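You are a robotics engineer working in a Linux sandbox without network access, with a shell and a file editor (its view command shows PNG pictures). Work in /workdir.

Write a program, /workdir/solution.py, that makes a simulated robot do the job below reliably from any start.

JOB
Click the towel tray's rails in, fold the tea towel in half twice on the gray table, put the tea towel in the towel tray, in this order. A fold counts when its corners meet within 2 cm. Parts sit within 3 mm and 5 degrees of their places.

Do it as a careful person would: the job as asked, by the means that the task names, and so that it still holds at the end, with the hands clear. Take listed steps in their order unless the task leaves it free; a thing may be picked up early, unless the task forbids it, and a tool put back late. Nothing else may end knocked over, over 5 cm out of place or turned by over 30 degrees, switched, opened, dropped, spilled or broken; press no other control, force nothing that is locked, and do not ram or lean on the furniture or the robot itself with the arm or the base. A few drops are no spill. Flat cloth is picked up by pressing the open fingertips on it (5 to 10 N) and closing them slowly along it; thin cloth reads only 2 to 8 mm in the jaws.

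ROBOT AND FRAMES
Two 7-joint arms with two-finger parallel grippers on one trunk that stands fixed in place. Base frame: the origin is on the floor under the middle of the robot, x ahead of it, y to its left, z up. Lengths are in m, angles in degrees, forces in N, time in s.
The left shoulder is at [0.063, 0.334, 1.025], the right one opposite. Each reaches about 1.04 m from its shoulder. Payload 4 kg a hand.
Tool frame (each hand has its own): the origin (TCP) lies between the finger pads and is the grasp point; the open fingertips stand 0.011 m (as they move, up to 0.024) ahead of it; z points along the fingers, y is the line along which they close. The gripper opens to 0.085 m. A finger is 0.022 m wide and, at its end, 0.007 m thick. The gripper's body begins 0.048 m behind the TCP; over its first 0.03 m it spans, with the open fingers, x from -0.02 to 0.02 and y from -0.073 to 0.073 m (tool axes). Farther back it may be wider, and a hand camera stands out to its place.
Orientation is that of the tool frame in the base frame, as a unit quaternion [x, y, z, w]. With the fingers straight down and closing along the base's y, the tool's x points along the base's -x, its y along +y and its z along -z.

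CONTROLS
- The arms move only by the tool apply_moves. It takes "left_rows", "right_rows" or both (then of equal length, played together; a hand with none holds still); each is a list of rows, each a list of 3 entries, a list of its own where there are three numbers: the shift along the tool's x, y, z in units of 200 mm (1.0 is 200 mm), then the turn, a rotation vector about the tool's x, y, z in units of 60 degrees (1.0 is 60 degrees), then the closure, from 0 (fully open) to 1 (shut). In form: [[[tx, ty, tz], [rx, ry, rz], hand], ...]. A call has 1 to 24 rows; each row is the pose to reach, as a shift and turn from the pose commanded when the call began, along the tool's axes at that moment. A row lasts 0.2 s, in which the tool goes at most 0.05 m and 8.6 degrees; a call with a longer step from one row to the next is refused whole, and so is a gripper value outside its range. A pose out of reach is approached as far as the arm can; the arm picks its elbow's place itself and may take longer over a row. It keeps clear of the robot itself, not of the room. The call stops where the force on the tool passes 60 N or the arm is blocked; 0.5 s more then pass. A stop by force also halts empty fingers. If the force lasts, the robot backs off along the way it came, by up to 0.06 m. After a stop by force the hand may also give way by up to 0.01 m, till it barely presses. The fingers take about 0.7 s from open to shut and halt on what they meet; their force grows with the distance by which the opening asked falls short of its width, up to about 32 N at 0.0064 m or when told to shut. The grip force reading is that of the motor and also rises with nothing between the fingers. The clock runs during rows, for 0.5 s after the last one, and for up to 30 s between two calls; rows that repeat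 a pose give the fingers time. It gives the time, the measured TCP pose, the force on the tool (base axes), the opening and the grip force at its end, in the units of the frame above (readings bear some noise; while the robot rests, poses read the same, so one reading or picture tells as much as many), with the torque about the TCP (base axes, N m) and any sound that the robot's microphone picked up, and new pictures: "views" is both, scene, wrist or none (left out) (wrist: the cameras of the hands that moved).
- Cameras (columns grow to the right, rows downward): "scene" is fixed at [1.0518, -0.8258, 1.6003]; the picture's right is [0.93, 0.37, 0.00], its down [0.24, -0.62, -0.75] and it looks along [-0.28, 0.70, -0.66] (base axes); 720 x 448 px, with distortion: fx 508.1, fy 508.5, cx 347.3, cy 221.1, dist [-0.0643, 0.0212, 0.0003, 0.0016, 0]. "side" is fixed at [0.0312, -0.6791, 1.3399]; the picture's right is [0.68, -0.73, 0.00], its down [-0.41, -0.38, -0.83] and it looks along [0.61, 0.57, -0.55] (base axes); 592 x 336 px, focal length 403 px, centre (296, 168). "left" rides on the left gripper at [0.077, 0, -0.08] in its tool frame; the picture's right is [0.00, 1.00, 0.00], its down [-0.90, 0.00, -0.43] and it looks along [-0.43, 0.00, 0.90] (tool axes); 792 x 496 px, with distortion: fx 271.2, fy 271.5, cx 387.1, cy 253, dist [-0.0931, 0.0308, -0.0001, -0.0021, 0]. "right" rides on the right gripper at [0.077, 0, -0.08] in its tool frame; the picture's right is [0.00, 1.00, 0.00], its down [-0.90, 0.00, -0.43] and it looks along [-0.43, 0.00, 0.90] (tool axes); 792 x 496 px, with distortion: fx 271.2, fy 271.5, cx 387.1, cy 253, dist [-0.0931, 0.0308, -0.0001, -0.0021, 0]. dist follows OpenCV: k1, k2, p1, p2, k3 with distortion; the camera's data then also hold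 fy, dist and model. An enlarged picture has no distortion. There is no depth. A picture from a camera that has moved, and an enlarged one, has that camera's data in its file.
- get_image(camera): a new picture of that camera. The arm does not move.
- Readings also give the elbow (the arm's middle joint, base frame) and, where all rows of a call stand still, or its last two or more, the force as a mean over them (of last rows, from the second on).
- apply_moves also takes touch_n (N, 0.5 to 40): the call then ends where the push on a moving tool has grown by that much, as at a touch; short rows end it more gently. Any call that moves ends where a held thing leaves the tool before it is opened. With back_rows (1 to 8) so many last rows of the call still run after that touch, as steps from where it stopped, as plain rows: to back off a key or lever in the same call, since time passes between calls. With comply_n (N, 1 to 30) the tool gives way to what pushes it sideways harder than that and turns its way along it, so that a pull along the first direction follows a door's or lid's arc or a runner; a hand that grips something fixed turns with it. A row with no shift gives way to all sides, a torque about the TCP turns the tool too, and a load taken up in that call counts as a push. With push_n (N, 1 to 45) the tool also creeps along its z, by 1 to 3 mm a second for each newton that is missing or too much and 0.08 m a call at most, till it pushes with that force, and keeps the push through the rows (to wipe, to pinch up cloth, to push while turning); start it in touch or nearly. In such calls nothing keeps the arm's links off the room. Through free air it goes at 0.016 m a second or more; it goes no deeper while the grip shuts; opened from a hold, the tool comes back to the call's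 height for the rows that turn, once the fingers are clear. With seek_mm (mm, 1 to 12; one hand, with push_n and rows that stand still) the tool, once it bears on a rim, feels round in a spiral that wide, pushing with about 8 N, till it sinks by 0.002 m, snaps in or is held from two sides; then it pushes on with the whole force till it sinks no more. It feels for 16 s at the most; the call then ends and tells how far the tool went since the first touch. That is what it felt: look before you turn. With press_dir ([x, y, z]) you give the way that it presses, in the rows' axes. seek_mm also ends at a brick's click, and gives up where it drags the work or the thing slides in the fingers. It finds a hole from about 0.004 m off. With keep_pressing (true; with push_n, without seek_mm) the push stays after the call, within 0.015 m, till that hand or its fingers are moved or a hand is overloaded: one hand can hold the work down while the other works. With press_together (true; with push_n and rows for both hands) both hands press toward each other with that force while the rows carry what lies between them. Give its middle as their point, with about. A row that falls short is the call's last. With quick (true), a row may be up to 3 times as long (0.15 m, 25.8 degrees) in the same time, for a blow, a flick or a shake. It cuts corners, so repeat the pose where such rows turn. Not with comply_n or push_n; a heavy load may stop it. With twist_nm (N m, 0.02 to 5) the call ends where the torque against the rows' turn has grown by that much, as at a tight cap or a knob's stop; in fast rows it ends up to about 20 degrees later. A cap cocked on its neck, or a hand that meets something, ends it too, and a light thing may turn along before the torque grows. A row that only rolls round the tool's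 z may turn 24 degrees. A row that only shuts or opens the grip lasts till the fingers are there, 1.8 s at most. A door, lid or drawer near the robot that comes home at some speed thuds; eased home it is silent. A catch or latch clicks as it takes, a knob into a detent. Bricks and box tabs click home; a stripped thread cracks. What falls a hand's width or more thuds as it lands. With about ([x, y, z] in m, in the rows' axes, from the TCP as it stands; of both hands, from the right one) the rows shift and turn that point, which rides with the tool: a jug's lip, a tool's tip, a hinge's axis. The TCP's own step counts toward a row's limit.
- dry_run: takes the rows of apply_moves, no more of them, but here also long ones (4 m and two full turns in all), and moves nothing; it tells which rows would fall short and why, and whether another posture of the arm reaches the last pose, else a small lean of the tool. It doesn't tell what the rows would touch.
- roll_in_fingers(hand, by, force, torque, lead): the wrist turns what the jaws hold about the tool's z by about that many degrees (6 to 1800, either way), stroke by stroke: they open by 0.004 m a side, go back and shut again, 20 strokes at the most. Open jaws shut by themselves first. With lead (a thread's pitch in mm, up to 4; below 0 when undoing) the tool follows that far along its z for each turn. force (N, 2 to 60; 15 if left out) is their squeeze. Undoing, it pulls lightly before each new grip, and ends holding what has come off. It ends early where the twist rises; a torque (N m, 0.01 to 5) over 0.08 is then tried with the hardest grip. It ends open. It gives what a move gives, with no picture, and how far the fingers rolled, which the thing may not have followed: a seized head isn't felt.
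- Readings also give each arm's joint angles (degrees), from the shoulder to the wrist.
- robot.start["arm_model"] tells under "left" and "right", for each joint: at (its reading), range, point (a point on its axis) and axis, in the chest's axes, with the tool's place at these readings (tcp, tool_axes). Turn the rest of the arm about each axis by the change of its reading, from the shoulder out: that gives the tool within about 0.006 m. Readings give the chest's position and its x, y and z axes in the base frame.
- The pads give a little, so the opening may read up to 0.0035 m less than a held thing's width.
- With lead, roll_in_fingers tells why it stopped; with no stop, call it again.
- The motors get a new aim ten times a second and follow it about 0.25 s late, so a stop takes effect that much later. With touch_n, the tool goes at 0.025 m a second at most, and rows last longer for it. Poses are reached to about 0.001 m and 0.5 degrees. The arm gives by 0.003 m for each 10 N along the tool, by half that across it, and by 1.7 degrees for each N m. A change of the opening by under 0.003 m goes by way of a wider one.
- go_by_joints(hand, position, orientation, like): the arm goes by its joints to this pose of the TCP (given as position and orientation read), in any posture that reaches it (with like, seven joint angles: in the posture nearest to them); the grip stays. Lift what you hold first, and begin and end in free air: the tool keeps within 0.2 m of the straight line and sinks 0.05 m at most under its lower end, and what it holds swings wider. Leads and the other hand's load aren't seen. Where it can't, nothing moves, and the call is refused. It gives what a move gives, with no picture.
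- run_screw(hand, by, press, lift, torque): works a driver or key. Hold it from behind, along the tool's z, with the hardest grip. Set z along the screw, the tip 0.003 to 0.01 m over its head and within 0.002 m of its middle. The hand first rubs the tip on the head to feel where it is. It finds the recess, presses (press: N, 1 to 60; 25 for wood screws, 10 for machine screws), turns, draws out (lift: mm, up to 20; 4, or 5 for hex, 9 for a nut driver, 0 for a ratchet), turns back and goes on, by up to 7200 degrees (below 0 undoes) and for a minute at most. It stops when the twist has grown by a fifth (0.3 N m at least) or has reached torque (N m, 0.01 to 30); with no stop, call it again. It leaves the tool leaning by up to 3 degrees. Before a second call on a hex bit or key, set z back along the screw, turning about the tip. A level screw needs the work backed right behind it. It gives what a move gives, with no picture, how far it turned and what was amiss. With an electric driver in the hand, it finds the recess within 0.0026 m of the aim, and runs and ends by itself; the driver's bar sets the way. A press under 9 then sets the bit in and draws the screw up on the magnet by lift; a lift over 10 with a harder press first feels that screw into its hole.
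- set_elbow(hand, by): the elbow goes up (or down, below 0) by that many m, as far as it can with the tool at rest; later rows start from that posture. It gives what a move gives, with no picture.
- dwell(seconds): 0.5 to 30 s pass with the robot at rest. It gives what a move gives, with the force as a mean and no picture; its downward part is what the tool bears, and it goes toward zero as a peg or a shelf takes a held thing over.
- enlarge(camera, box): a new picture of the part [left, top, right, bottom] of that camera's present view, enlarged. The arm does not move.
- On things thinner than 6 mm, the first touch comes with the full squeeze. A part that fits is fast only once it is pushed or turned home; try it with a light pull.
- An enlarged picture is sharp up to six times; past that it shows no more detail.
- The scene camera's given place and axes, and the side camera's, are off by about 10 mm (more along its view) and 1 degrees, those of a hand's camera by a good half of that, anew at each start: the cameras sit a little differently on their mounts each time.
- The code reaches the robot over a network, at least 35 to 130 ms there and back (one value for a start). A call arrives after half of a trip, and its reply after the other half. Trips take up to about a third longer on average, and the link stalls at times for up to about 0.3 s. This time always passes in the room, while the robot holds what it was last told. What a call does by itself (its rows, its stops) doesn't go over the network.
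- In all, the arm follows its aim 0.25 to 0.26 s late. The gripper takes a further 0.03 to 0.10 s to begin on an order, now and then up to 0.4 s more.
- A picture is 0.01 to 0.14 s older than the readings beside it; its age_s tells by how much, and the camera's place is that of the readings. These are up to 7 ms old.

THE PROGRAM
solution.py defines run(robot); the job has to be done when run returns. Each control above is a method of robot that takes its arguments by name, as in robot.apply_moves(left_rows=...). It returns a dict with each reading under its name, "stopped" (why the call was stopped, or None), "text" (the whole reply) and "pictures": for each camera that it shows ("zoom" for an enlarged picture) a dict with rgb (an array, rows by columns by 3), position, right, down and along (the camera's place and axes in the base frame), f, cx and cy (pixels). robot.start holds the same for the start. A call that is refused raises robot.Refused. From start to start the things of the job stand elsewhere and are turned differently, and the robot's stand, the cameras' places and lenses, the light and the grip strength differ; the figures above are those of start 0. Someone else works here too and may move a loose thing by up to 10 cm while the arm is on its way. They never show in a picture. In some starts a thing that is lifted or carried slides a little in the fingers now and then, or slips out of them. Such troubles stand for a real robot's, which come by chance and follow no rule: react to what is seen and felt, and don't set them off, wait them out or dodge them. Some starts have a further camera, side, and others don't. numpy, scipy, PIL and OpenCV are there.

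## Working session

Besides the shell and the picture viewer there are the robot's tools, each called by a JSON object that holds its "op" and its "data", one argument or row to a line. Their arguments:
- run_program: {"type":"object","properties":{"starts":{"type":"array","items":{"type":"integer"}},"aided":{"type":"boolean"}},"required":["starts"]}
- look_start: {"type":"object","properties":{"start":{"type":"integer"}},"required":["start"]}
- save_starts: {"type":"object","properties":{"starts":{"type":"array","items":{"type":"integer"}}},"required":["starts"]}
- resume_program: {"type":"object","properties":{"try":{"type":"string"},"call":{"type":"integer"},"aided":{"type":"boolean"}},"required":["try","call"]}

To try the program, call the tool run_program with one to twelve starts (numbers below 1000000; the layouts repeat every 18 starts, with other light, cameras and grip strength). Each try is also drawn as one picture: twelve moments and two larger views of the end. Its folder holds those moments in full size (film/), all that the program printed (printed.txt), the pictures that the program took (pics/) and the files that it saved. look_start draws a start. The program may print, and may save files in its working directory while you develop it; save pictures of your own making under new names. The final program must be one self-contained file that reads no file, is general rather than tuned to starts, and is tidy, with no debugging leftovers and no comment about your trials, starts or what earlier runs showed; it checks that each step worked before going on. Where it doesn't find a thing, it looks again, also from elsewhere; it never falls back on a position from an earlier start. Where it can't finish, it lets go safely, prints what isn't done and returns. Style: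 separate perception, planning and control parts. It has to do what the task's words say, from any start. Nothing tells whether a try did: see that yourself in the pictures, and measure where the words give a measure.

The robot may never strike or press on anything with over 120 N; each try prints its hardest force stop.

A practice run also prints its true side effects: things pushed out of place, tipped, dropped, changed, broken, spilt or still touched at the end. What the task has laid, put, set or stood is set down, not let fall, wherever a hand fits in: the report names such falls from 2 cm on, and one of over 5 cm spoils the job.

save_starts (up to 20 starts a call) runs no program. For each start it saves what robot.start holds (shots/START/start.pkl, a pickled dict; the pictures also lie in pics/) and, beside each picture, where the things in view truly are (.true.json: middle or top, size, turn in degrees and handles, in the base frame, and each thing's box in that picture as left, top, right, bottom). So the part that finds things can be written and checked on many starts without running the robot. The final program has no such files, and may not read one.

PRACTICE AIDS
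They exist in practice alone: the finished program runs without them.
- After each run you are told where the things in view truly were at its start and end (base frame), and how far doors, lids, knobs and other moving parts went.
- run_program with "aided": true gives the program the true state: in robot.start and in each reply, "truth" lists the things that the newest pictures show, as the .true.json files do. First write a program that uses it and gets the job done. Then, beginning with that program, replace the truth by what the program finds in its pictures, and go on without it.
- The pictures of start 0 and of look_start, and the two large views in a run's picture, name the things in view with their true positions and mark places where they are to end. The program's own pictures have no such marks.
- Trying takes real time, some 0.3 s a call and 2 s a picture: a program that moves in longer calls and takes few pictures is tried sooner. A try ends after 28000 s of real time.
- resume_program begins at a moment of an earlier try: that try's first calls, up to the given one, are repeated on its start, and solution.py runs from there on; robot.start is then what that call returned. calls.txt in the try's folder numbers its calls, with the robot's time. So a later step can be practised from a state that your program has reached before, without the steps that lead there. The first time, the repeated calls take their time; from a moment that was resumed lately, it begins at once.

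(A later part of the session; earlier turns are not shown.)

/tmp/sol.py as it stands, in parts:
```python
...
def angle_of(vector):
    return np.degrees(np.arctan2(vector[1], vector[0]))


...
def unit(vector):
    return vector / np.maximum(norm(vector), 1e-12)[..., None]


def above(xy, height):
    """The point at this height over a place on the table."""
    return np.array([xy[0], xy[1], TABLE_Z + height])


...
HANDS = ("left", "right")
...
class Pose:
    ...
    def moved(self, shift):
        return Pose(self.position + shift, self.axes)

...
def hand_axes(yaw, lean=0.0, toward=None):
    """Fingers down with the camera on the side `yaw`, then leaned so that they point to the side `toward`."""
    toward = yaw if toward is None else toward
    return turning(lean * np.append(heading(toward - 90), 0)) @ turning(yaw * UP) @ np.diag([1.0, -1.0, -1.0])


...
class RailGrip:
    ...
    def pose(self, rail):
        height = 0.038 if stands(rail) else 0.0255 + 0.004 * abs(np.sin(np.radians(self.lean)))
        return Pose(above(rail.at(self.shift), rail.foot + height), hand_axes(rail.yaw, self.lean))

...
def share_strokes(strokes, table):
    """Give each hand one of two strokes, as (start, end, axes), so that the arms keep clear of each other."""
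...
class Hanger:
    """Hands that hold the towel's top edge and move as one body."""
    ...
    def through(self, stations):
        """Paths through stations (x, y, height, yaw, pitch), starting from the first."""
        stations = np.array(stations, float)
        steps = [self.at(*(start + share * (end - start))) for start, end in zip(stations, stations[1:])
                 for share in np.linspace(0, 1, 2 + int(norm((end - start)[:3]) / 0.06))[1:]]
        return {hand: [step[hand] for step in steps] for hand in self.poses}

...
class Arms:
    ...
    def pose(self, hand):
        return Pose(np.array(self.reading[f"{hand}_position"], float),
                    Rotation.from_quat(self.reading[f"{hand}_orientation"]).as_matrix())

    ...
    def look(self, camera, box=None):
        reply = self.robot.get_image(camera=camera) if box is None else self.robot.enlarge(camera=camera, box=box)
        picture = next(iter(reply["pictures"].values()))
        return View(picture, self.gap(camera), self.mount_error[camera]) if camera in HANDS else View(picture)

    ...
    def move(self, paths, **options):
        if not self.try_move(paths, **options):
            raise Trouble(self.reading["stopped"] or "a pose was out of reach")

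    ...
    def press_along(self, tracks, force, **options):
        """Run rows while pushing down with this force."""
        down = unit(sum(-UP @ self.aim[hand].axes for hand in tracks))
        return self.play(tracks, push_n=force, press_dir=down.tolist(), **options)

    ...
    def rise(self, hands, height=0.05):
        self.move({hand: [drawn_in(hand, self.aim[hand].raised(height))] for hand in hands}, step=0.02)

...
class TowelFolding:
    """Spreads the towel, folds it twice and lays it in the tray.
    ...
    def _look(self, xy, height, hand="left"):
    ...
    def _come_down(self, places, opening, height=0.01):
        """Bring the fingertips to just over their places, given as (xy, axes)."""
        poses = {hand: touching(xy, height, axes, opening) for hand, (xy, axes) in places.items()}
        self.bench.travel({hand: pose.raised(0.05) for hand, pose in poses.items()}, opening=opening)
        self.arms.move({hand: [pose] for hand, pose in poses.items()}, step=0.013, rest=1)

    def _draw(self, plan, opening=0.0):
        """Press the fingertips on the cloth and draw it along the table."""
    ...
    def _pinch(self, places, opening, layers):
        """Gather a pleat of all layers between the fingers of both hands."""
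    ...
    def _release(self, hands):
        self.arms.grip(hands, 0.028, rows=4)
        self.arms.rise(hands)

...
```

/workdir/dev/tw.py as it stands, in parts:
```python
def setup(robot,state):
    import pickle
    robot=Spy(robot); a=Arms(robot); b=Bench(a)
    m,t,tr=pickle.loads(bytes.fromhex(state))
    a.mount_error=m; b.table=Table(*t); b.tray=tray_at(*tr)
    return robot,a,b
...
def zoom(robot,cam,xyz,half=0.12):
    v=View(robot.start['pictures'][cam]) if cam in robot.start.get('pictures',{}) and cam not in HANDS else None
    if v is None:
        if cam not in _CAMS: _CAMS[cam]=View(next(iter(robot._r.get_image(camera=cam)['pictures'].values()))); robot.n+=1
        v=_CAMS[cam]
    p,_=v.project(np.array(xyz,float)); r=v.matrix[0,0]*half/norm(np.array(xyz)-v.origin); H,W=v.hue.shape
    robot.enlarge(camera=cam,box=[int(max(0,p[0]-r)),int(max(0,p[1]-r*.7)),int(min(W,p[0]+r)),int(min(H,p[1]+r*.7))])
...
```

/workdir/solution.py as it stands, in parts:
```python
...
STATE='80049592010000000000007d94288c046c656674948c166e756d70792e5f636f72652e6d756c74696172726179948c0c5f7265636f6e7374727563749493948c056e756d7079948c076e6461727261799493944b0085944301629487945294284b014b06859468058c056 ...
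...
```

```bash
cd /workdir && cat mk mkt show lg; echo ------; cat dev/harness.py; echo ------; cat dev/tw.py; echo -----; cat dev/lib.py dev/mo.py dev/sheets.py dev/t_rails.py; ls runs shots; ls runs/025_start6 | head -20
```

```text
#!/bin/bash
# mk < test code : sources + logging harness + test code
cd /workdir; cat src/*.py dev/harness.py - > solution.py; python -c "import solution"
#!/bin/bash
# mkt RUNDIR < test code : towel test with the state of that run
cd /workdir; (cat dev/tw.py; python -c "print('STATE=%r'%open('runs/$1/state.pkl','rb').read().hex())"; cat) | ./mk
#!/usr/bin/env python
# sh RUN [cols width] [numbers...] : ortho montage of top views
import sys; sys.path.insert(0,'/workdir/dev')
from lib import *
fs=sorted(glob.glob(f'/workdir/runs/{sys.argv[1]}/p*.pkl'))
if len(sys.argv)>4: fs=[f for f in fs if str(int(f.split('/p')[-1].split('_')[0])) in sys.argv[4:]]
ims=[]
for f in fs:
    v=view(f); ims.append(ortho(v) if v.p['cam'] in HANDS and v.axes[2,2]<-0.9 and v.origin[2]>0.95 and v.p['f']<400 and v.origin[1]>-0.2 else v.p['rgb'][:,:,::-1].copy())
mo.mont(ims,int(sys.argv[2]),int(sys.argv[3]),'/workdir/v/m.png',[f.split('/')[-1][:-4] for f in fs])
#!/bin/bash
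sed 's/ J\[[^]]*\]//g; s/, /,/g' /workdir/runs/$1/log.txt | cut -c1-${3:-210} | grep "${2:-.}"
------

import time as _time, json as _json, builtins as _b
_LOG=open('log.txt','w',buffering=1); _T0=_time.time()
np.set_printoptions(precision=4,suppress=True,linewidth=200)
def log(*a): _b.print(*a,file=_LOG)
def print(*a,**k): log('##',*a); _b.print(*a,**k)
class Spy:
    def __init__(s,r): s._r=r; s.start=r.start; s.Refused=r.Refused; s.n=0; s.truth=r.start.get('truth'); s.npic=0
    def __getattr__(s,name):
        def call(**kw):
            try: rep=getattr(s._r,name)(**kw)
            except s._r.Refused as e: s.n+=1; log(s.n,name,'REFUSED',e); raise
            s.n+=1
            if name in('get_image','enlarge'):
                import pickle
                p=dict(next(iter(rep['pictures'].values()))); p['cam']=kw['camera']; p['truth']=rep.get('truth')
                p['rgb']=cv2.imencode('.jpg',p['rgb'][:,:,::-1],[1,97,cv2.IMWRITE_JPEG_SAMPLING_FACTOR,cv2.IMWRITE_JPEG_SAMPLING_FACTOR_444])[1]
                p['mount']=_ARMS[0].mount_error.get(kw['camera'],np.zeros(6)) if _ARMS else np.zeros(6)
                if _ARMS and kw['camera'] in HANDS: p['gap']=_ARMS[0].gap(kw['camera']); q=_ARMS[0].pose(kw['camera']); p['tool']=(q.position,q.axes)
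                pickle.dump(p,open(f"p{s.n:03d}_{kw['camera']}.pkl",'wb'))
                t=''
                if rep.get('truth'):
                    s.truth=rep['truth']
                    for x in s.truth:
                        if x['name']=='tea towel': t=f"towel {x['own_corners']} open {x['lies_open']} top {x['top_z']} "+str({k:v for k,v in x.items() if k not in ('name','centre','corners','own_corners','lies_open','top_z')} or '')
                if t==getattr(s,'_t',None): t=''
                else: s._t=t
                log(s.n,name,kw['camera'],t)
            elif 'time' in rep:
                hs=[h for h in HANDS if h+'_rows' in kw or kw.get('hand')==h]
                o={k:v for k,v in kw.items() if not k.endswith('rows') and k not in('press_dir','position','orientation','like','hand')}
                ex=[l[:150] for l in rep['text'].split('\n') if not l.startswith(('left_','right_','chest','time','left joints','right joints','stops so'))]
                log(s.n,f"t={rep['time']:.0f}/{_time.time()-_T0:.0f}",o or '',' | '.join(f"{h[0].upper()} {rep[h+'_position']} F{rep[h+'_force']} g{rep[h+'_finger_gap']} J{[int(j) for j in rep[h+'_joint angles']]}".replace(', ',',') for h in hs),ex or '')
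            return rep
        if name.startswith('_'): raise AttributeError(name)
        return call
_ARMS=[]
_ai=Arms.__init__
def _ai2(s,r): _ai(s,r); _ARMS[:]=[s]
Arms.__init__=_ai2
------
def setup(robot,state):
    import pickle
    robot=Spy(robot); a=Arms(robot); b=Bench(a)
    m,t,tr=pickle.loads(bytes.fromhex(state))
    a.mount_error=m; b.table=Table(*t); b.tray=tray_at(*tr)
    return robot,a,b
def corners(robot):
    return np.array([x for x in robot.truth if x['name']=='tea towel'][0]['own_corners'])
def tip_len(opening): return 0.024-0.013*(opening/FULL_OPENING)**2.3
def tip_pose(xy,h,axes,opening=0.0):
    low=-np.clip(axes[2,0]*8,-1,1)*0.011
    return Pose(above(xy,h)-axes@[low,0,tip_len(opening)],axes)
def lean_axes(hand,xys,yaw=None,h=0.06,least=0):
    out=angle_of(np.mean(xys,axis=0)-SHOULDER[hand][:2]); yaw=out if yaw is None else yaw
    for lean in range(least,56,2):
        ax=hand_axes(yaw,lean)
        if all(within_reach(hand,tip_pose(xy,z,ax),0.005) for xy in xys for z in (0,h)): break
    return ax
def top(b,y=0.08,x=0.64,h=0.36):
    b.travel({'right':parking_pose('right'),'left':viewing_pose('left',np.array([x,y]),h)},opening=FULL_OPENING,rest=3)
    return b.arms.look('left')
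def push(a,tracks,n):
    h=next(iter(tracks))
    return a.play(tracks,push_n=n,press_dir=(-UP@a.aim[h].axes).tolist())
def drag2(b,moves,n=4,step=0.012,opening=0.0):
    a=b.arms; yaw={h:angle_of(np.mean(m,axis=0)-SHOULDER[h][:2]) for h,m in moves.items()}
    for lean in range(0,56,2):
        ax={h:hand_axes(yaw[h],lean) for h in moves}
        if all(within_reach(h,tip_pose(xy,z,ax[h]),0.005) for h,m in moves.items() for xy in m for z in (0,0.06)): break
    log('lean',lean)
    b.travel({h:tip_pose(m[0],0.05,ax[h]) for h,m in moves.items()},opening=opening)
    a.move({h:[tip_pose(m[0],0.008,ax[h])] for h,m in moves.items()},step=0.012)
    cnt=int(min(19,max(norm(m[1]-m[0]) for m in moves.values())/step+1))
    push(a,{h:[(a.aim[h].moved(np.append(m[1]-m[0],0)*s),opening) for s in [0]*5+list(np.arange(1,cnt+1)/cnt)] for h,m in moves.items()},n)
    a.move({h:[a.aim[h].raised(0.04)] for h in moves})
def hold(b,h,xy,n=8,least=0):
    a=b.arms; ax=lean_axes(h,[xy],least=least)
    b.travel({h:tip_pose(xy,0.05,ax)},opening=0.0)
    a.move({h:[tip_pose(xy,0.008,ax)]},step=0.012)
    a.press(h,n,rows=6,keep_pressing=True)
def rise(a,*hs,d=0.05): a.move({h:[a.aim[h].raised(d)] for h in hs},step=0.02)
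def ins(c,i,d=0.018): return c[i]+d*unit(c.mean(0)-c[i])
def zoom(robot,cam,xyz,half=0.12):
    v=View(robot.start['pictures'][cam]) if cam in robot.start.get('pictures',{}) and cam not in HANDS else None
    if v is None:
        if cam not in _CAMS: _CAMS[cam]=View(next(iter(robot._r.get_image(camera=cam)['pictures'].values()))); robot.n+=1
        v=_CAMS[cam]
    p,_=v.project(np.array(xyz,float)); r=v.matrix[0,0]*half/norm(np.array(xyz)-v.origin); H,W=v.hue.shape
    robot.enlarge(camera=cam,box=[int(max(0,p[0]-r)),int(max(0,p[1]-r*.7)),int(min(W,p[0]+r)),int(min(H,p[1]+r*.7))])
_CAMS={}
def pinch(b,spec,n=6,rows=8):
    # spec: hand -> (xy, axes, opening)
    a=b.arms
    for h,(xy,ax,op) in spec.items(): a.opening[h]=op
    b.travel({h:tip_pose(xy,0.05,ax,op) for h,(xy,ax,op) in spec.items()})
    a.move({h:[tip_pose(xy,0.01,ax,op)] for h,(xy,ax,op) in spec.items()},step=0.012,rest=1)
    for h,(xy,ax,op) in spec.items():
        push(a,{h:[(a.aim[h],w) for w in [op]*6+list(np.linspace(op,0,rows+1)[1:])+[0,0]]},n)
def arc(p,q,ax0,ax1,peak,end=0.008,n=12):
    out=[]
    for s in np.linspace(0,1,n+1)[1:]:
        t=(1-np.cos(np.pi*s))/2*0.5+0.5*s
        ax=Pose(np.zeros(3),ax0).toward(Pose(np.zeros(3),ax1),t).axes
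        out.append(tip_pose(p+(q-p)*t,peak*np.sin(np.pi*s)+end*s,ax))
    return out
def pinch(b,spec,n=6,rows=8):
    # spec: hand -> (xy, axes, opening, final xy)
    a=b.arms
    for h,(xy,ax,op,e) in spec.items(): a.opening[h]=op
    b.travel({h:tip_pose(xy,0.05,ax,op) for h,(xy,ax,op,e) in spec.items()})
    a.move({h:[tip_pose(xy,0.012,ax,op)] for h,(xy,ax,op,e) in spec.items()},step=0.012,rest=1)
    for h,(xy,ax,op,e) in spec.items():
        push(a,{h:[(a.aim[h].moved(np.append(e-xy,0)*(1-w/op)),w) for w in [op]*6+list(np.linspace(op,0,rows+1)[1:])+[0,0]]},n)
def tent(p,q,y0,y1,l0,l1,end=0.006,n=12,bulge=0.15,slack=0.0):
    out=[]; R=norm(q-p)/2
    for s in np.linspace(0,1,n+1)[1:]:
        z=(R-slack)*((1-bulge)*(1-abs(2*s-1))+bulge*np.sqrt(1-(2*s-1)**2))
        t=np.clip((s-0.1)/0.8,0,1)
        out.append(tip_pose(p+(q-p)*s,z+end*s,hand_axes(y0+(y1-y0)*t,l0+(l1-l0)*t)))
    return out
def release(a,outs,op=0.03,wipe=0.04):
    a.play({h:[(a.aim[h].moved(np.append(u,0)*w/2),w) for w in np.linspace(0,op,6)[1:]]+[(a.aim[h].moved(np.append(u,0)*(op/2+w)),op) for w in np.linspace(0,wipe,7)] for h,u in outs.items()})
    rise(a,*outs)
def lay_(P,axs,L,u,run=0.05,end=0.006,n=10):
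    # P: hand->xy of the hang point; bottom edge touches, then hands go along u
    out={}
    for h in P:
        pts=[(0,L+0.012),(run*0.5,L-0.008),(run,L-0.025)]+[(run+(L-0.025-end)*s,(L-0.025)*(1-s)+end*s) for s in np.linspace(0,1,n+1)[1:]]
        out[h]=[tip_pose(P[h]+u*d,z,axs[h]) for d,z in pts]
    return out
def push(a,tracks,n):
    return a.play(tracks,push_n=n,press_dir=unit(sum(-UP@a.aim[h].axes for h in tracks)).tolist())
def pinch2(b,P,ax,op,n=6,rows=8):
    a=b.arms
    b.travel({h:tip_pose(P[h],0.05,ax[h],op) for h in P},opening=op)
    a.move({h:[tip_pose(P[h],0.01,ax[h],op)] for h in P},step=0.012,rest=1)
    push(a,{h:[(a.aim[h],w) for w in [op]*6+list(np.linspace(op,0,rows+1)[1:])+[0,0]] for h in P},n)
class Bar:
    """two hands as one rigid thing: frame at mid tips, yaw = direction from right to left hand"""
    def __init__(s,a,hands=HANDS,yaw=None):
        tips={h:a.aim[h].point([0,0,TIP]) for h in hands}; s.mid=np.mean(list(tips.values()),axis=0); s.mid[2]=TABLE_Z+0.003
        s.yaw=angle_of(tips['left']-tips['right']) if yaw is None else yaw; s.p=dict((h,a.aim[h]) for h in hands)
    def at(s,xy,z,yaw,roll=0):
        R=turning(roll*np.append(heading(yaw),0))@turning((yaw-s.yaw)*UP)
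        return {h:Pose(above(xy,z)+R@(p.position-s.mid),R@p.axes) for h,p in s.p.items()}
    def path(s,keys):
        ps=[s.at(k[:2],*k[2:]) for k in keys]
        return {h:[p[h] for p in ps] for h in s.p}
def dense(keys,n=4):
    keys=np.array(keys,float); return [a+(b-a)*s for a,b in zip(keys,keys[1:]) for s in np.linspace(0,1,n+1)[1:]]
def edge_axes(h,roll,lam):
    s=1 if h=='left' else -1
    return turning(np.array([0,-roll,0.]))@hand_axes(-90*s,lam)
def edge_pose(h,p,roll,lam):
    ax=edge_axes(h,roll,lam); return Pose(np.array(p)-ax@[0,0,0.013],ax)
def bar_path(keys,half,lam):
    return {h:[edge_pose(h,[k[0],k[1]+s*half,TABLE_Z+k[2]],k[3],lam) for k in keys] for h,s in (('left',1),('right',-1))}
-----
import sys,pickle,glob,os,time,importlib
src=''.join(open(f).read() for f in sorted(glob.glob('/workdir/src/*.py')))
open('/tmp/sol.py','w').write(src); sys.path[:0]=['/tmp','/workdir/dev']
from sol import *
import sol, mo
np.set_printoptions(precision=3,suppress=True,linewidth=200)
def pic(f):
    p=pickle.load(open(f,'rb'))
    if p['rgb'].ndim<3: p['rgb']=cv2.imdecode(p['rgb'],1)[:,:,::-1].copy()
    return p
def view(f):
    p=pic(f); v=View(p,p.get('gap',0.085) if p['cam'] in HANDS else None,p.get('mount',np.zeros(6))); v.p=p; return v

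def truth_towel(v):
    for x in v.p.get('truth') or []:
        if x['name']=='tea towel': return x
def ortho(v,x0=0.45,x1=0.97,y0=-0.3,y1=0.42,cell=0.001,h=0.002,mark=True):
    X,Y=np.meshgrid(np.arange(x1,x0,-cell),np.arange(y1,y0,-cell),indexing='ij')
    px,seen=v.project(np.dstack([X,Y,np.full_like(X,TABLE_Z+h)]))
    im=cv2.remap(v.p['rgb'][:,:,::-1],px,None,cv2.INTER_CUBIC)*seen[...,None].astype(np.uint8)
    im=np.ascontiguousarray(im)
    t=truth_towel(v)
    if t and mark:
        for i,c in enumerate(t['own_corners']):
            c=np.array(c); c=v.origin+(c-v.origin)*(TABLE_Z+h-v.origin[2])/(c[2]-v.origin[2])
            p=(int(round((y1-c[1])/cell)),int(round((x1-c[0])/cell))); cv2.circle(im,p,4,(0,0,255),1,cv2.LINE_AA); cv2.putText(im,str(i),(p[0]+5+8*(i%2),p[1]-5+10*(i//2)),0,0.4,(255,0,0),1,cv2.LINE_AA)
    return im
import sys,cv2,numpy as np,pickle
def load(f):
    if f.endswith('.pkl'):
        r=pickle.load(open(f,'rb'))['rgb']
        return cv2.imdecode(r,1) if r.ndim<3 else r[:,:,::-1].copy()
    return cv2.imread(f)
def mont(ims,cols,w,out,labels=None):
    rs=[]
    for i,im in enumerate(ims):
        im=cv2.resize(im,(w,int(im.shape[0]*w/im.shape[1])),interpolation=cv2.INTER_AREA if w<im.shape[1] else cv2.INTER_CUBIC)
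        if labels: cv2.putText(im,labels[i],(5,16),0,0.5,(0,0,255),1,cv2.LINE_AA)
        rs.append(im)
    h=max(r.shape[0] for r in rs)
    rs=[np.pad(r,((0,h-r.shape[0]),(0,0),(0,0))) for r in rs]
    while len(rs)%cols: rs.append(np.zeros_like(rs[0]))
    cv2.imwrite(out,np.vstack([np.hstack(rs[i:i+cols]) for i in range(0,len(rs),cols)]))
if __name__=='__main__':
    fs=sys.argv[3:]
    mont([load(f) for f in fs],int(sys.argv[1]),int(sys.argv[2]),'/workdir/v/m.png',[f.split('/')[-1] for f in fs])
import sys; sys.path.insert(0,'/workdir/dev')
from lib import *
ims=[];lab=[]
for f in sys.argv[3:]:
    v=view(f); t0=time.time(); s=find_towel(v); dt=time.time()-t0
    im=ortho(v); tr=truth_towel(v)
    px=lambda p:np.round(np.stack([(0.42-p[...,1]),(0.97-p[...,0])],-1)/0.001).astype(np.int32)
    if s:
        cv2.polylines(im,[px(s.outline)],True,(255,0,255),1)
        for c in s.corners: cv2.drawMarker(im,tuple(map(int,px(c))),(255,0,0),0,12,2)
        print(f[5:],'err',np.round((s.corners-np.array(tr['own_corners'])[:,:2])*1000).astype(int).tolist() if tr and s.area>.1 else '','sides',np.array([s.span(i,(i+1)%4) for i in range(4)]),'rag %.3f area %.2f dt %.2f'%(s.raggedness(),s.area/TOWEL.prod(),dt))
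    ims.append(im); lab.append(f[5:-4])
mo.mont(ims,int(sys.argv[1]),int(sys.argv[2]),'/workdir/v/m.png',lab)
def run(robot):
    robot=Spy(robot); a=Arms(robot); b=Bench(a)
    b.prepare(); log(a.mount_error)
    TrayAssembly(b).run()
    b.park(*HANDS)
    import pickle; pickle.dump((a.mount_error,(b.table.front,b.table.left),(b.tray.xy,b.tray.yaw)),open('state.pkl','wb'))
runs:
002_start0
003_start0
004_start6
005_start6
006_start6
007_start6
008_start0
008_start10
008_start12
008_start3
008_start4
008_start5
009_start21
009_start22
009_start28
009_start30
010_start0
010_start3
010_start4
010_start6
011_start0
012_start0
013_start0
014_start0
015_start0
016_start0
017_start0
018_start0
019_start0
020_start0
021_start0
022_start0
023_start0
024_start0
025_start6

shots:
0
1
10
11
12
13
14
15
16
17
2
3
4
5
6
7
8
9
calls.txt
film
film.png
log.txt
p002_left.pkl
p009_left.pkl
p017_left.pkl
p024_left.pkl
p030_left.pkl
p038_left.pkl
p045_left.pkl
p052_left.pkl
p058_left.pkl
p065_left.pkl
p072_left.pkl
p078_left.pkl
p084_left.pkl
p091_left.pkl
pics
printed.txt
```

```bash
cd /workdir && ./show 025_start6 3 600 2 9 17 24 30 38 && ./lg 025_start6 "sheet\|pull" 200 | head -14
```

```text
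sheet [[0.63,0.158],[0.662,0.018],[0.866,-0.026],[0.831,0.208]] [0.144 0.236 0.209 0.207 0.299 0.254] rag 0.035
pull (0,1) [[[0.638,0.15],[0.539,0.312]],[[0.666,0.028],[0.539,-0.158]]] True
sheet [[0.531,0.309],[0.531,-0.172],[0.797,-0.092],[0.799,0.201]] [0.481 0.293 0.278 0.288 0.481 0.46 ] rag 0.033
pull (3,2) [[[0.788,0.19],[0.853,0.309]],[[0.782,-0.078],[0.85,-0.151]]] True
sheet [[0.527,0.266],[0.572,-0.198],[0.862,-0.156],[0.842,0.166]] [0.466 0.323 0.293 0.33  0.539 0.453] rag 0.027
pull (1,3) [[[0.58,-0.19],[0.536,-0.156]],[[0.824,0.164],[0.854,0.306]]] True
sheet [[0.537,0.305],[0.531,-0.168],[0.867,-0.118],[0.872,0.312]] [0.474 0.429 0.34  0.335 0.536 0.589] rag 0.009
pull (0,2) [[[0.548,0.294],[0.539,0.308]],[[0.854,-0.104],[0.854,-0.151]]] True
sheet [[0.539,0.292],[0.525,-0.159],[0.862,-0.164],[0.871,0.263]] [0.451 0.427 0.336 0.334 0.559 0.546] rag 0.022
pull (3,2) [[[0.86,0.252],[0.853,0.309]],[[0.85,-0.148],[0.85,-0.151]]] True
sheet [[0.542,0.295],[0.526,-0.159],[0.862,-0.161],[0.876,0.27]] [0.455 0.432 0.336 0.335 0.558 0.553] rag 0.016
pull (0,1) [[[0.554,0.28],[0.545,0.306]],[[0.54,-0.148],[0.544,-0.153]]] True
sheet [[0.535,0.316],[0.529,-0.159],[0.862,-0.145],[0.871,0.279]] [0.475 0.423 0.333 0.338 0.564 0.555] rag 0.012
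pull (3,2) [[[0.858,0.268],[0.852,0.308]],[[0.85,-0.132],[0.852,-0.153]]] True
```

View /workdir/v/m.png

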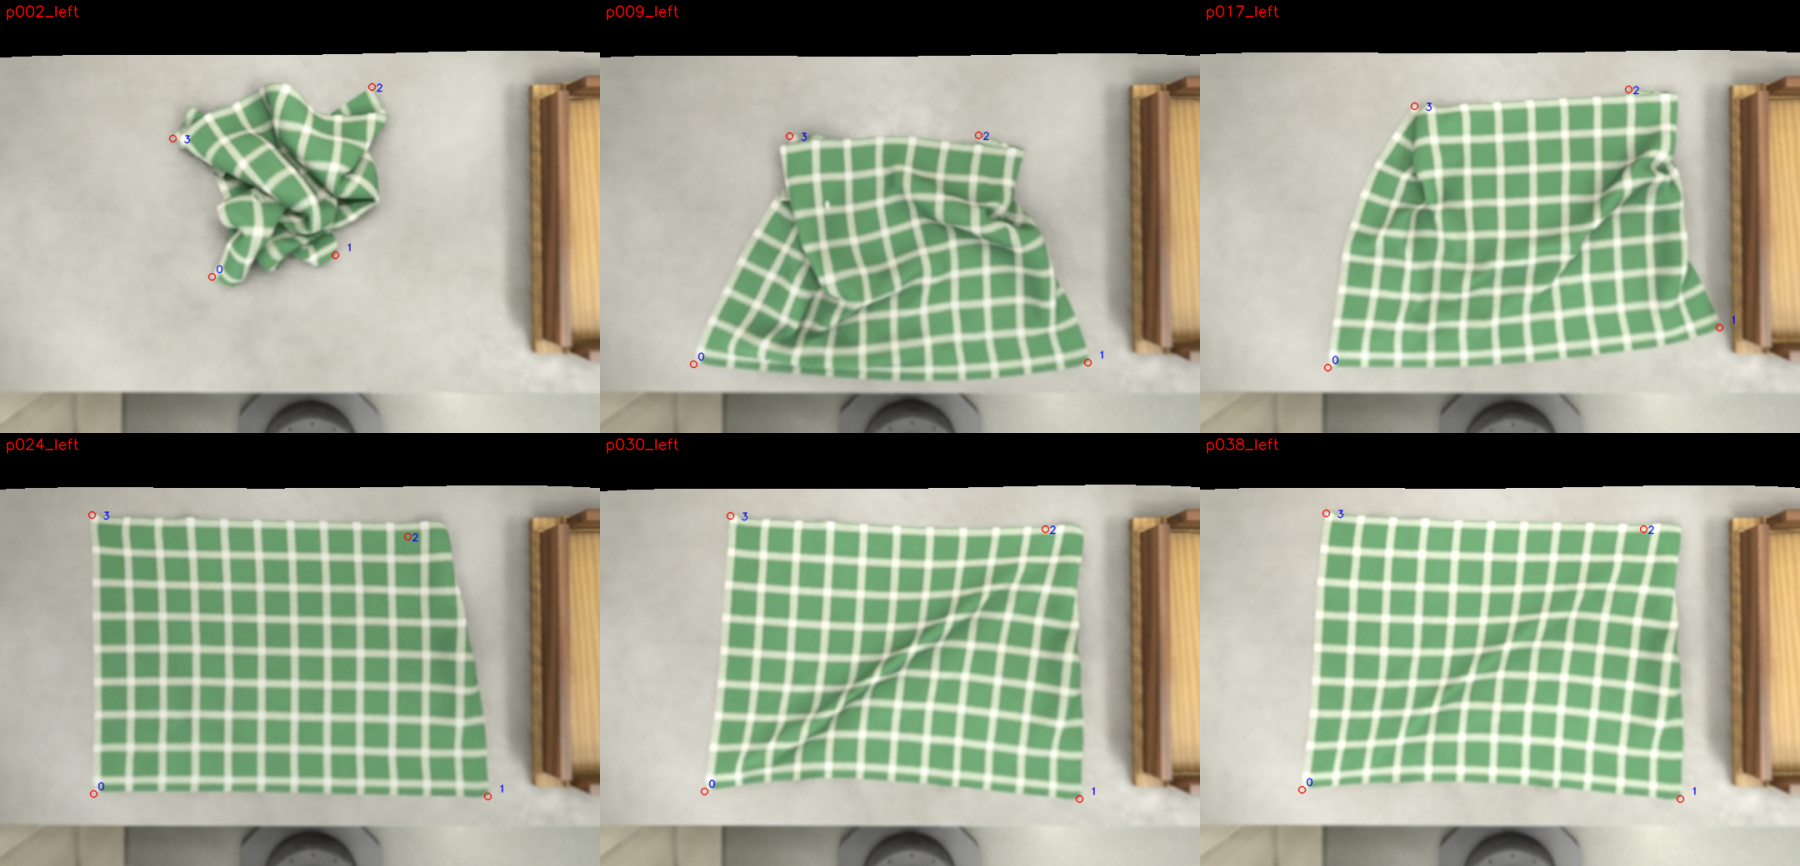

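```bash
cd /workdir && ./mkt 010_start6 <<'E'
def run(robot):
    robot,a,b=setup(robot,STATE); t=TowelFolding(b)
    P=np.array([0.71,0.075])
    s=t._look(P,0.43)
    c=s.corners
    st=[(c[3]+[-0.03,-0.03],c[3]+[-0.03,0.07]),(c[2]+[-0.05,0.085],c[2]+[-0.05,0.185])]
    t._draw(share_strokes(st,b.table))
    s=t._look(P,0.43)
E
```

```text
(no output)
```

{"op": "resume_program", "data": {
  "try": "025_start6",
  "call": 288,
  "aided": true
}}

```text
start 6: the program ran to its end; ended at 580 s after 9 calls; force stops 0; side effects: none; picture: runs/026_start6/film.png
truly, at the start (base frame, m): long rail middle [0.741, 0.465, 0.757], turned -94.0 degrees; long rail middle [0.693, 0.347, 0.757], turned -94.0 degrees; short rail middle [0.657, 0.509, 0.757], turned -177.0 degrees; short rail middle [0.714, -0.13, 0.757], turned 175.0 degrees; tea towel middle [0.745, 0.076, 0.759], its own corners [[0.638, 0.166, 0.741], [0.664, 0.018, 0.741], [0.866, -0.026, 0.741], [0.804, 0.213, 0.741]], 24% lying open; gray table top [0.845, 0.025, 0.74], turned -90.0 degrees; towel tray top [0.71, -0.35, 0.749], turned -90.0 degrees; door lever middle [0.339, 0.622, 1.021], turned to -0.0 degrees (shut 0.0, open 40.0)
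truly, at the end (base frame, m): long rail middle [0.707, -0.226, 0.766], turned 91.0 degrees; long rail middle [0.71, -0.476, 0.766], turned 91.0 degrees; short rail middle [0.858, -0.349, 0.766], turned -89.0 degrees; short rail middle [0.558, -0.354, 0.766], turned 91.0 degrees; tea towel middle [0.713, 0.162, 0.742], its own corners [[0.533, 0.386, 0.741], [0.564, -0.088, 0.741], [0.862, -0.001, 0.741], [0.869, 0.41, 0.741]], 96% lying open; gray table top [0.845, 0.025, 0.74], turned -90.0 degrees; towel tray top [0.708, -0.351, 0.749], turned -89.0 degrees; towel tray middle [0.708, -0.351, 0.747], turned -89.0 degrees
truly, parts that move: door lever turns from 0 (shut) to 40 (open) degrees: -0 at the start, -0 to -0 on the way, -0 at the end
```

```bash
cd /workdir && ./show 026_start6 2 700 && ./lg 026_start6 "." 200 | head -24
```

```text
1 t=561/81  L [0.6304,0.0746,1.0843] F[0.8,0.1,0.3] g0.0851 | R [0.5791,-0.4201,1.0397] F[-0.1,0.3,0.4] g0.085 
2 get_image left towel [[0.537,0.309,0.741],[0.534,-0.166,0.741],[0.846,-0.069,0.741],[0.872,0.311,0.741]] open 0.94 top 0.761 
sheet [[0.537,0.304],[0.532,-0.171],[0.867,-0.118],[0.872,0.312]] [0.475 0.43  0.339 0.335 0.536 0.591] rag 0.008
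3 t=566/85  L [0.8364,0.2833,0.8266] F[0.4,0.5,-0.7] g0.0001 | R [0.8121,-0.0351,0.8266] F[0.7,0.0,0.6] g0.0001 
4 t=569/87  L [0.8369,0.2826,0.7773] F[-0.4,0.3,0.0] g0.0001 | R [0.812,-0.035,0.7763] F[-0.4,0.8,-0.5] g0.0001 
5 t=573/95 {'push_n': 5} L [0.8375,0.3814,0.767] F[-0.4,-2.1,5.1] g0.0001 | R [0.8135,0.0649,0.7671] F[-0.8,-0.7,6.3] g0.0001 
6 t=574/97  L [0.8366,0.3828,0.8117] F[-0.1,0.9,1.1] g0.0001 | R [0.8109,0.0651,0.8105] F[0.2,-0.5,-0.7] g0.0001 
7 t=575/98 {'by': 0.2} L [0.8367,0.3826,0.812] F[0.0,0.0,0.6] g0.0001 ['left hand out of reach,approached as far as the arm can: row 1']
8 t=580/100  L [0.6314,0.0756,1.0796] F[0.6,-0.4,-0.5] g0.0851 | R [0.58,-0.4187,1.0389] F[0.1,0.4,-0.5] g0.0851 
9 get_image left towel [[0.533,0.386,0.741],[0.564,-0.088,0.741],[0.862,-0.001,0.741],[0.869,0.41,0.741]] open 0.96 top 0.762 
sheet [[0.534,0.385],[0.559,-0.091],[0.887,-0.021],[0.869,0.41]] [0.477 0.432 0.335 0.336 0.538 0.589] rag 0.027
```

View /workdir/v/m.png

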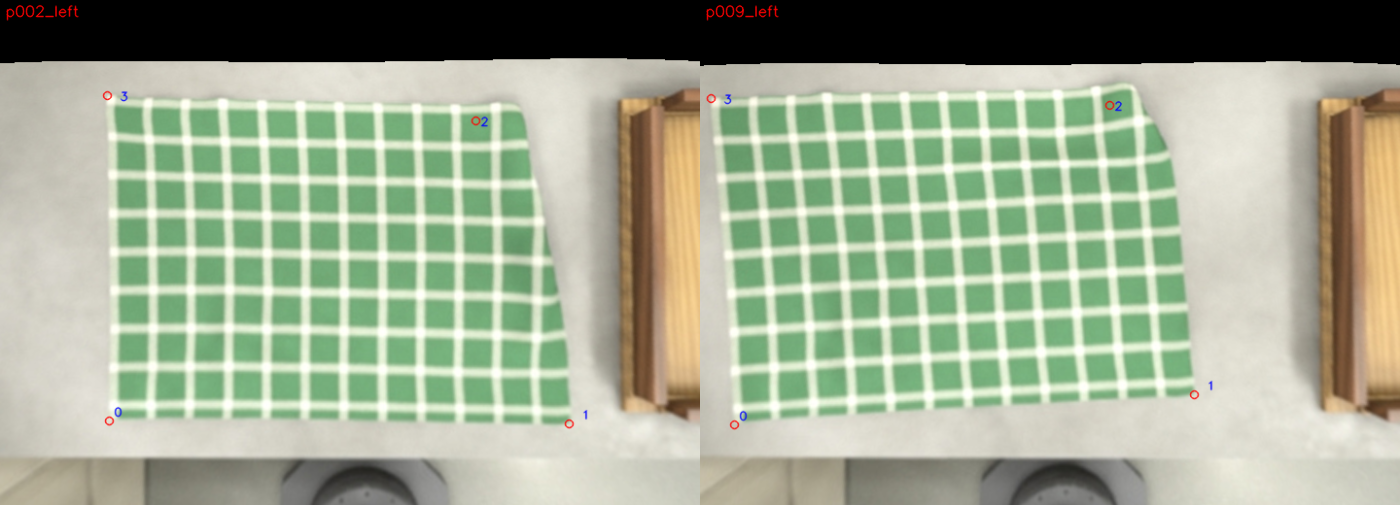

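```bash
cd /workdir && ./mkt 010_start6 <<'E'
def run(robot):
    robot,a,b=setup(robot,STATE); t=TowelFolding(b)
    P=np.array([0.71,0.075])
    s=t._look(P,0.43)
    c=s.corners; u=unit(c[0]-c[1]); n=np.array([u[1],-u[0]])
    ax=hand_axes(angle_of(n))
    H=t._pinch({'left':(c[0]-0.034*u+0.011*n,ax),'right':(c[1]+0.034*u+0.011*n,ax)},0.04,1)
    x,y=H.middle[:2]
    a.move(H.through([(x,y,0.002,H.yaw,0),(x+0.12,y,0.25,90,10),(0.80,y,0.36,90,30),(0.85,y,0.35,90,30)]),step=0.025,rest=3)
    zoom(robot,'scene',[0.85,y,0.9],0.35)
    a.move(H.through([(0.85,y,0.35,90,30),(0.85,y,0.32,90,30),(0.80,y,0.28,90,25),(0.535,y,0.008,90,0)]),step=0.018)
    t._release(HANDS)
    s=t._look(P,0.43)
E
```

```text
(no output)
```

{"op": "resume_program", "data": {
  "try": "025_start6",
  "call": 273,
  "aided": true
}}

```text
start 6: the program ran to its end; ended at 571 s after 16 calls; force stops 0; side effects: none; picture: runs/027_start6/film.png
truly, at the start (base frame, m): long rail middle [0.741, 0.465, 0.757], turned -94.0 degrees; long rail middle [0.693, 0.347, 0.757], turned -94.0 degrees; short rail middle [0.657, 0.509, 0.757], turned -177.0 degrees; short rail middle [0.714, -0.13, 0.757], turned 175.0 degrees; tea towel middle [0.745, 0.076, 0.759], its own corners [[0.638, 0.166, 0.741], [0.664, 0.018, 0.741], [0.866, -0.026, 0.741], [0.804, 0.213, 0.741]], 24% lying open; gray table top [0.845, 0.025, 0.74], turned -90.0 degrees; towel tray top [0.71, -0.35, 0.749], turned -90.0 degrees; door lever middle [0.339, 0.622, 1.021], turned to -0.0 degrees (shut 0.0, open 40.0)
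truly, at the end (base frame, m): long rail middle [0.707, -0.226, 0.766], turned 91.0 degrees; long rail middle [0.71, -0.476, 0.766], turned 91.0 degrees; short rail middle [0.858, -0.349, 0.766], turned -89.0 degrees; short rail middle [0.558, -0.354, 0.766], turned 91.0 degrees; tea towel middle [0.675, 0.063, 0.743], its own corners [[0.519, 0.27, 0.741], [0.536, -0.093, 0.741], [0.804, -0.17, 0.741], [0.822, 0.295, 0.741]], 91% lying open; gray table top [0.845, 0.025, 0.74], turned -90.0 degrees; towel tray top [0.708, -0.351, 0.749], turned -89.0 degrees; towel tray middle [0.708, -0.351, 0.747], turned -89.0 degrees
truly, parts that move: door lever turns from 0 (shut) to 40 (open) degrees: -0 at the start, -0 to -0 on the way, -0 at the end
```

```bash
cd /workdir && ./show 027_start6 3 600 && ./lg 027_start6 "." 200 | head -24
```

```text
1 t=524/34 {'by': 0.2} L [0.6298,0.0789,1.081] F[-0.2,-0.4,0.7] g0.0851 ['left hand out of reach,approached as far as the arm can: row 1']
2 t=527/35  L [0.6302,0.0746,1.0827] F[0.3,-0.2,-0.1] g0.0851 | R [0.5793,-0.42,1.0399] F[-0.2,-0.1,1.0] g0.085 
3 get_image left towel [[0.533,0.309,0.741],[0.535,-0.166,0.741],[0.808,-0.034,0.741],[0.807,0.193,0.741]] open 0.67 top 0.786 
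sheet [[0.531,0.309],[0.53,-0.16],[0.8,-0.093],[0.8,0.203]] [0.469 0.296 0.278 0.289 0.484 0.452] rag 0.031
4 t=531/39  L [0.5417,0.2737,0.8204] F[0.7,0.0,0.6] g0.0405 | R [0.5422,-0.1261,0.8236] F[0.2,-0.6,-0.4] g0.0399 
5 t=534/41  L [0.5418,0.2742,0.7704] F[-0.1,0.1,-0.6] g0.0405 | R [0.5434,-0.1245,0.7732] F[-1.1,0.0,-0.1] g0.0399 
6 t=544/64 {'push_n': 6} L [0.5422,0.2693,0.766] F[1.2,-5.6,4.8] g0.0063 | R [0.5442,-0.1195,0.7661] F[0.8,5.7,5.3] g0.0059 
7 t=549/77  L [0.7879,0.2667,1.1159] F[0.5,-2.7,-0.8] g0.0026 | R [0.7905,-0.116,1.1164] F[-0.1,4.4,-0.7] g0.0049 
8 t=551/81  L [0.8368,0.2665,1.1051] F[0.0,-3.5,-0.6] g0.0026 | R [0.8385,-0.1163,1.1041] F[-0.3,3.7,-0.6] g0.0049 
10 enlarge scene towel [[0.851,0.275,1.065],[0.845,-0.095,1.057],[0.846,-0.157,0.805],[0.881,0.287,0.81]] open 0.13 top 1.104 
11 t=557/94  L [0.5709,0.2667,0.8075] F[-0.6,-6.9,-0.6] g0.0026 | R [0.5731,-0.1166,0.8088] F[0.4,6.6,-0.5] g0.0019 
12 t=558/97  L [0.5352,0.2661,0.7697] F[-0.3,-7.2,1.6] g0.0026 | R [0.5368,-0.1175,0.7697] F[1.4,7.9,0.5] g0.0019 
13 t=566/110  L [0.535,0.2646,0.7694] F[0.6,-0.5,0.3] g0.0277 | R [0.5363,-0.1154,0.7698] F[0.3,1.2,0.6] g0.0283 
14 t=567/112  L [0.5352,0.2711,0.82] F[0.4,-0.5,0.3] g0.0277 | R [0.5369,-0.1211,0.8193] F[0.1,0.7,0.2] g0.0283 
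15 t=570/114  L [0.6315,0.0771,1.0789] F[-0.2,0.9,-0.5] g0.0854 | R [0.5807,-0.4225,1.0384] F[-0.2,1.0,-0.1] g0.0852 
16 get_image left towel [[0.519,0.27,0.741],[0.536,-0.093,0.741],[0.804,-0.17,0.741],[0.822,0.295,0.741]] open 0.91 top 0.763 
sheet [[0.514,0.277],[0.51,-0.127],[0.82,-0.182],[0.827,0.291]] [0.404 0.473 0.315 0.313 0.552 0.525] rag 0.024
```

View /workdir/v/m.png

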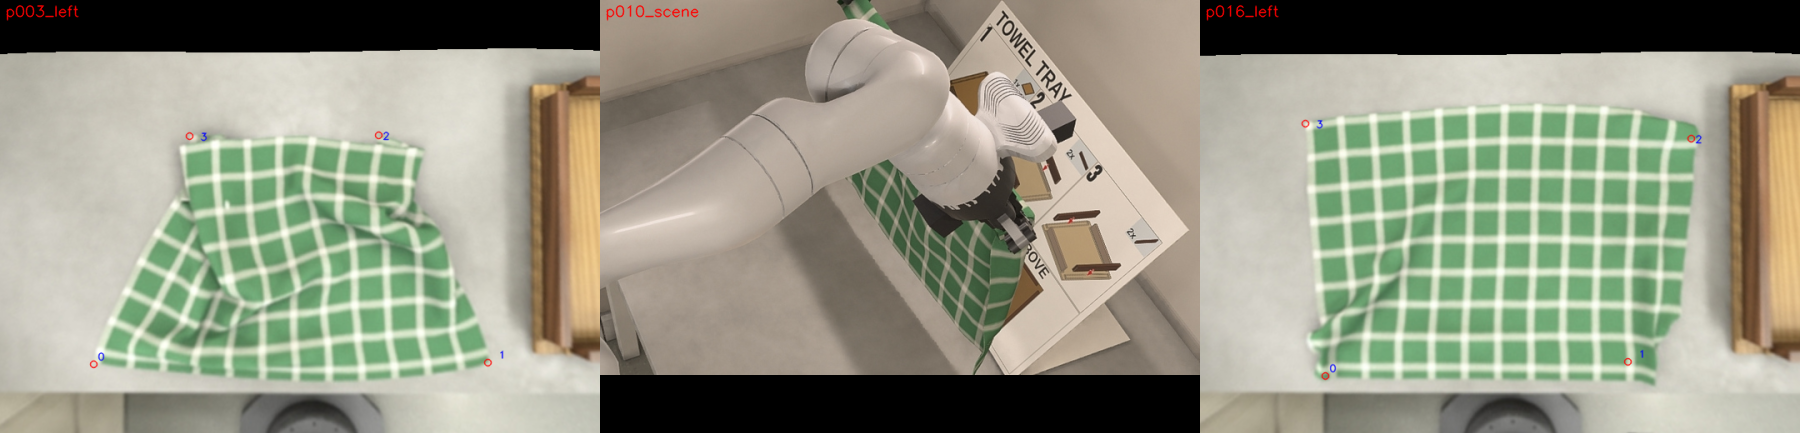

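```bash
cd /workdir && ./mkt 010_start6 <<'E'
def run(robot):
    robot,a,b=setup(robot,STATE); t=TowelFolding(b)
    P=np.array([0.71,0.075])
    s=t._look(P,0.43)
    c=s.corners; u=unit(c[0]-c[1]); n=np.array([u[1],-u[0]])
    ax=hand_axes(angle_of(n)); op=0.04
    pl={'left':(c[0]-0.04*u+0.011*n,ax),'right':(c[1]+0.04*u+0.011*n,ax)}; inw={'left':np.append(-u,0),'right':np.append(u,0)}
    t._come_down(pl,op)
    a.press_along({h:[(a.aim[h].moved(inw[h]*(op-w)/2),w) for w in [op]*5+list(np.linspace(op,0,10))+[0,0]] for h in HANDS},6)
    H=Hanger({h:a.pose(h).moved(inw[h]*0.001) for h in HANDS},above((pl['left'][0]+pl['right'][0])/2,0.002),angle_of(u))
    x,y=H.middle[:2]
    a.move(H.through([(x,y,0.002,H.yaw,0),(x+0.12,y,0.25,90,10),(0.80,y,0.36,90,30),(0.85,y,0.35,90,30)]),step=0.025,rest=3)
    a.move(H.through([(0.85,y,0.35,90,30),(0.85,y,0.32,90,30),(0.80,y,0.28,90,25),(0.545,y,0.03,90,0)]),step=0.018)
    a.look('right')
    a.move({h:[a.aim[h].moved(inw[h]*0.025+[0,0,-0.024])] for h in HANDS},step=0.008)
    a.look('right')
    a.press_along({h:[(a.aim[h].moved(-inw[h]*d),w) for d,w in [(0,0)]*4+list(np.linspace((0,0),(op/2+0.027,op),10))+[(op/2+0.027,op)]*2] for h in HANDS},5)
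    a.rise(HANDS)
    s=t._look(P,0.43)
E
```

```text
(no output)
```

{"op": "resume_program", "data": {
  "try": "025_start6",
  "call": 273,
  "aided": true
}}

```text
start 6: the program ran to its end; ended at 561 s after 17 calls; force stops 0; side effects: none; picture: runs/028_start6/film.png
truly, at the start (base frame, m): long rail middle [0.741, 0.465, 0.757], turned -94.0 degrees; long rail middle [0.693, 0.347, 0.757], turned -94.0 degrees; short rail middle [0.657, 0.509, 0.757], turned -177.0 degrees; short rail middle [0.714, -0.13, 0.757], turned 175.0 degrees; tea towel middle [0.745, 0.076, 0.759], its own corners [[0.638, 0.166, 0.741], [0.664, 0.018, 0.741], [0.866, -0.026, 0.741], [0.804, 0.213, 0.741]], 24% lying open; gray table top [0.845, 0.025, 0.74], turned -90.0 degrees; towel tray top [0.71, -0.35, 0.749], turned -90.0 degrees; door lever middle [0.339, 0.622, 1.021], turned to -0.0 degrees (shut 0.0, open 40.0)
truly, at the end (base frame, m): long rail middle [0.707, -0.226, 0.766], turned 91.0 degrees; long rail middle [0.71, -0.476, 0.766], turned 91.0 degrees; short rail middle [0.858, -0.349, 0.766], turned -89.0 degrees; short rail middle [0.558, -0.354, 0.766], turned 91.0 degrees; tea towel middle [0.679, 0.078, 0.743], its own corners [[0.569, 0.302, 0.741], [0.52, -0.147, 0.741], [0.783, -0.159, 0.741], [0.83, 0.3, 0.741]], 85% lying open; gray table top [0.845, 0.025, 0.74], turned -90.0 degrees; towel tray top [0.708, -0.351, 0.749], turned -89.0 degrees; towel tray middle [0.708, -0.351, 0.747], turned -89.0 degrees
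truly, parts that move: door lever turns from 0 (shut) to 40 (open) degrees: -0 at the start, -0 to -0 on the way, -0 at the end
```

```bash
cd /workdir && ./show 028_start6 2 700 && ./lg 028_start6 "." 200 | tail -n +5| head -24
```

```text
4 t=530/6  L [0.5408,0.2692,0.8205] F[1.1,0.8,-0.2] g0.0406 | R [0.5422,-0.1314,0.8232] F[-0.3,-0.2,0.8] g0.0401 
5 t=532/8  L [0.5415,0.2685,0.7708] F[0.5,0.2,-0.5] g0.0406 | R [0.5433,-0.1316,0.7725] F[-0.2,-0.5,-0.4] g0.0401 
6 t=536/16 {'push_n': 6} L [0.5422,0.2492,0.7658] F[0.4,0.3,5.4] g0.001 | R [0.544,-0.1119,0.7657] F[0.9,-0.7,7.6] g0.0022 
7 t=541/30  L [0.7895,0.2484,1.1163] F[0.2,-0.4,-0.5] g0.0008 | R [0.792,-0.1106,1.1185] F[0.5,-0.4,-0.7] g0.0022 
8 t=543/34  L [0.8375,0.2485,1.1057] F[-0.7,-0.2,-0.1] g0.0008 | R [0.8397,-0.1099,1.1071] F[-0.5,0.7,0.0] g0.0022 
9 t=548/46  L [0.6062,0.2478,0.8535] F[-0.7,-0.5,-0.3] g0.0008 | R [0.6087,-0.1106,0.855] F[0.3,0.5,-0.1] g0.0022 
10 t=550/50  L [0.5441,0.2481,0.7927] F[-0.3,-0.1,0.0] g0.0008 | R [0.5469,-0.1106,0.7923] F[-0.2,0.7,0.5] g0.0022 
11 get_image right towel [[0.577,0.271,0.741],[0.536,-0.112,0.753],[0.788,-0.162,0.741],[0.801,0.298,0.741]] open 0.79 top 0.78 
12 t=552/56  L [0.5448,0.2228,0.7684] F[-0.5,0.4,1.0] g0.0008 | R [0.548,-0.0863,0.7695] F[-0.2,0.5,1.4] g0.0022 
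13 get_image right towel [[0.571,0.266,0.742],[0.536,-0.101,0.742],[0.777,-0.165,0.741],[0.815,0.298,0.741]] open 0.78 top 0.768 
14 t=556/67 {'push_n': 5} L [0.5451,0.2682,0.7638] F[-0.3,-2.1,3.3] g0.0412 | R [0.5472,-0.1316,0.7639] F[-0.2,2.3,3.2] g0.0408 
15 t=557/70  L [0.5447,0.2689,0.8119] F[0.3,-0.2,0.7] g0.0403 | R [0.5466,-0.1324,0.8122] F[0.9,-0.1,-0.2] g0.0404 
16 t=561/72  L [0.6308,0.0735,1.0798] F[0.3,0.1,-0.8] g0.0852 | R [0.5826,-0.4201,1.0397] F[0.3,-0.5,0.2] g0.0851 
17 get_image left towel [[0.569,0.302,0.741],[0.52,-0.147,0.741],[0.783,-0.159,0.741],[0.83,0.3,0.741]] open 0.85 top 0.763 
sheet [[0.544,0.309],[0.518,-0.148],[0.817,-0.161],[0.836,0.299]] [0.457 0.46  0.299 0.293 0.544 0.548] rag 0.027
```

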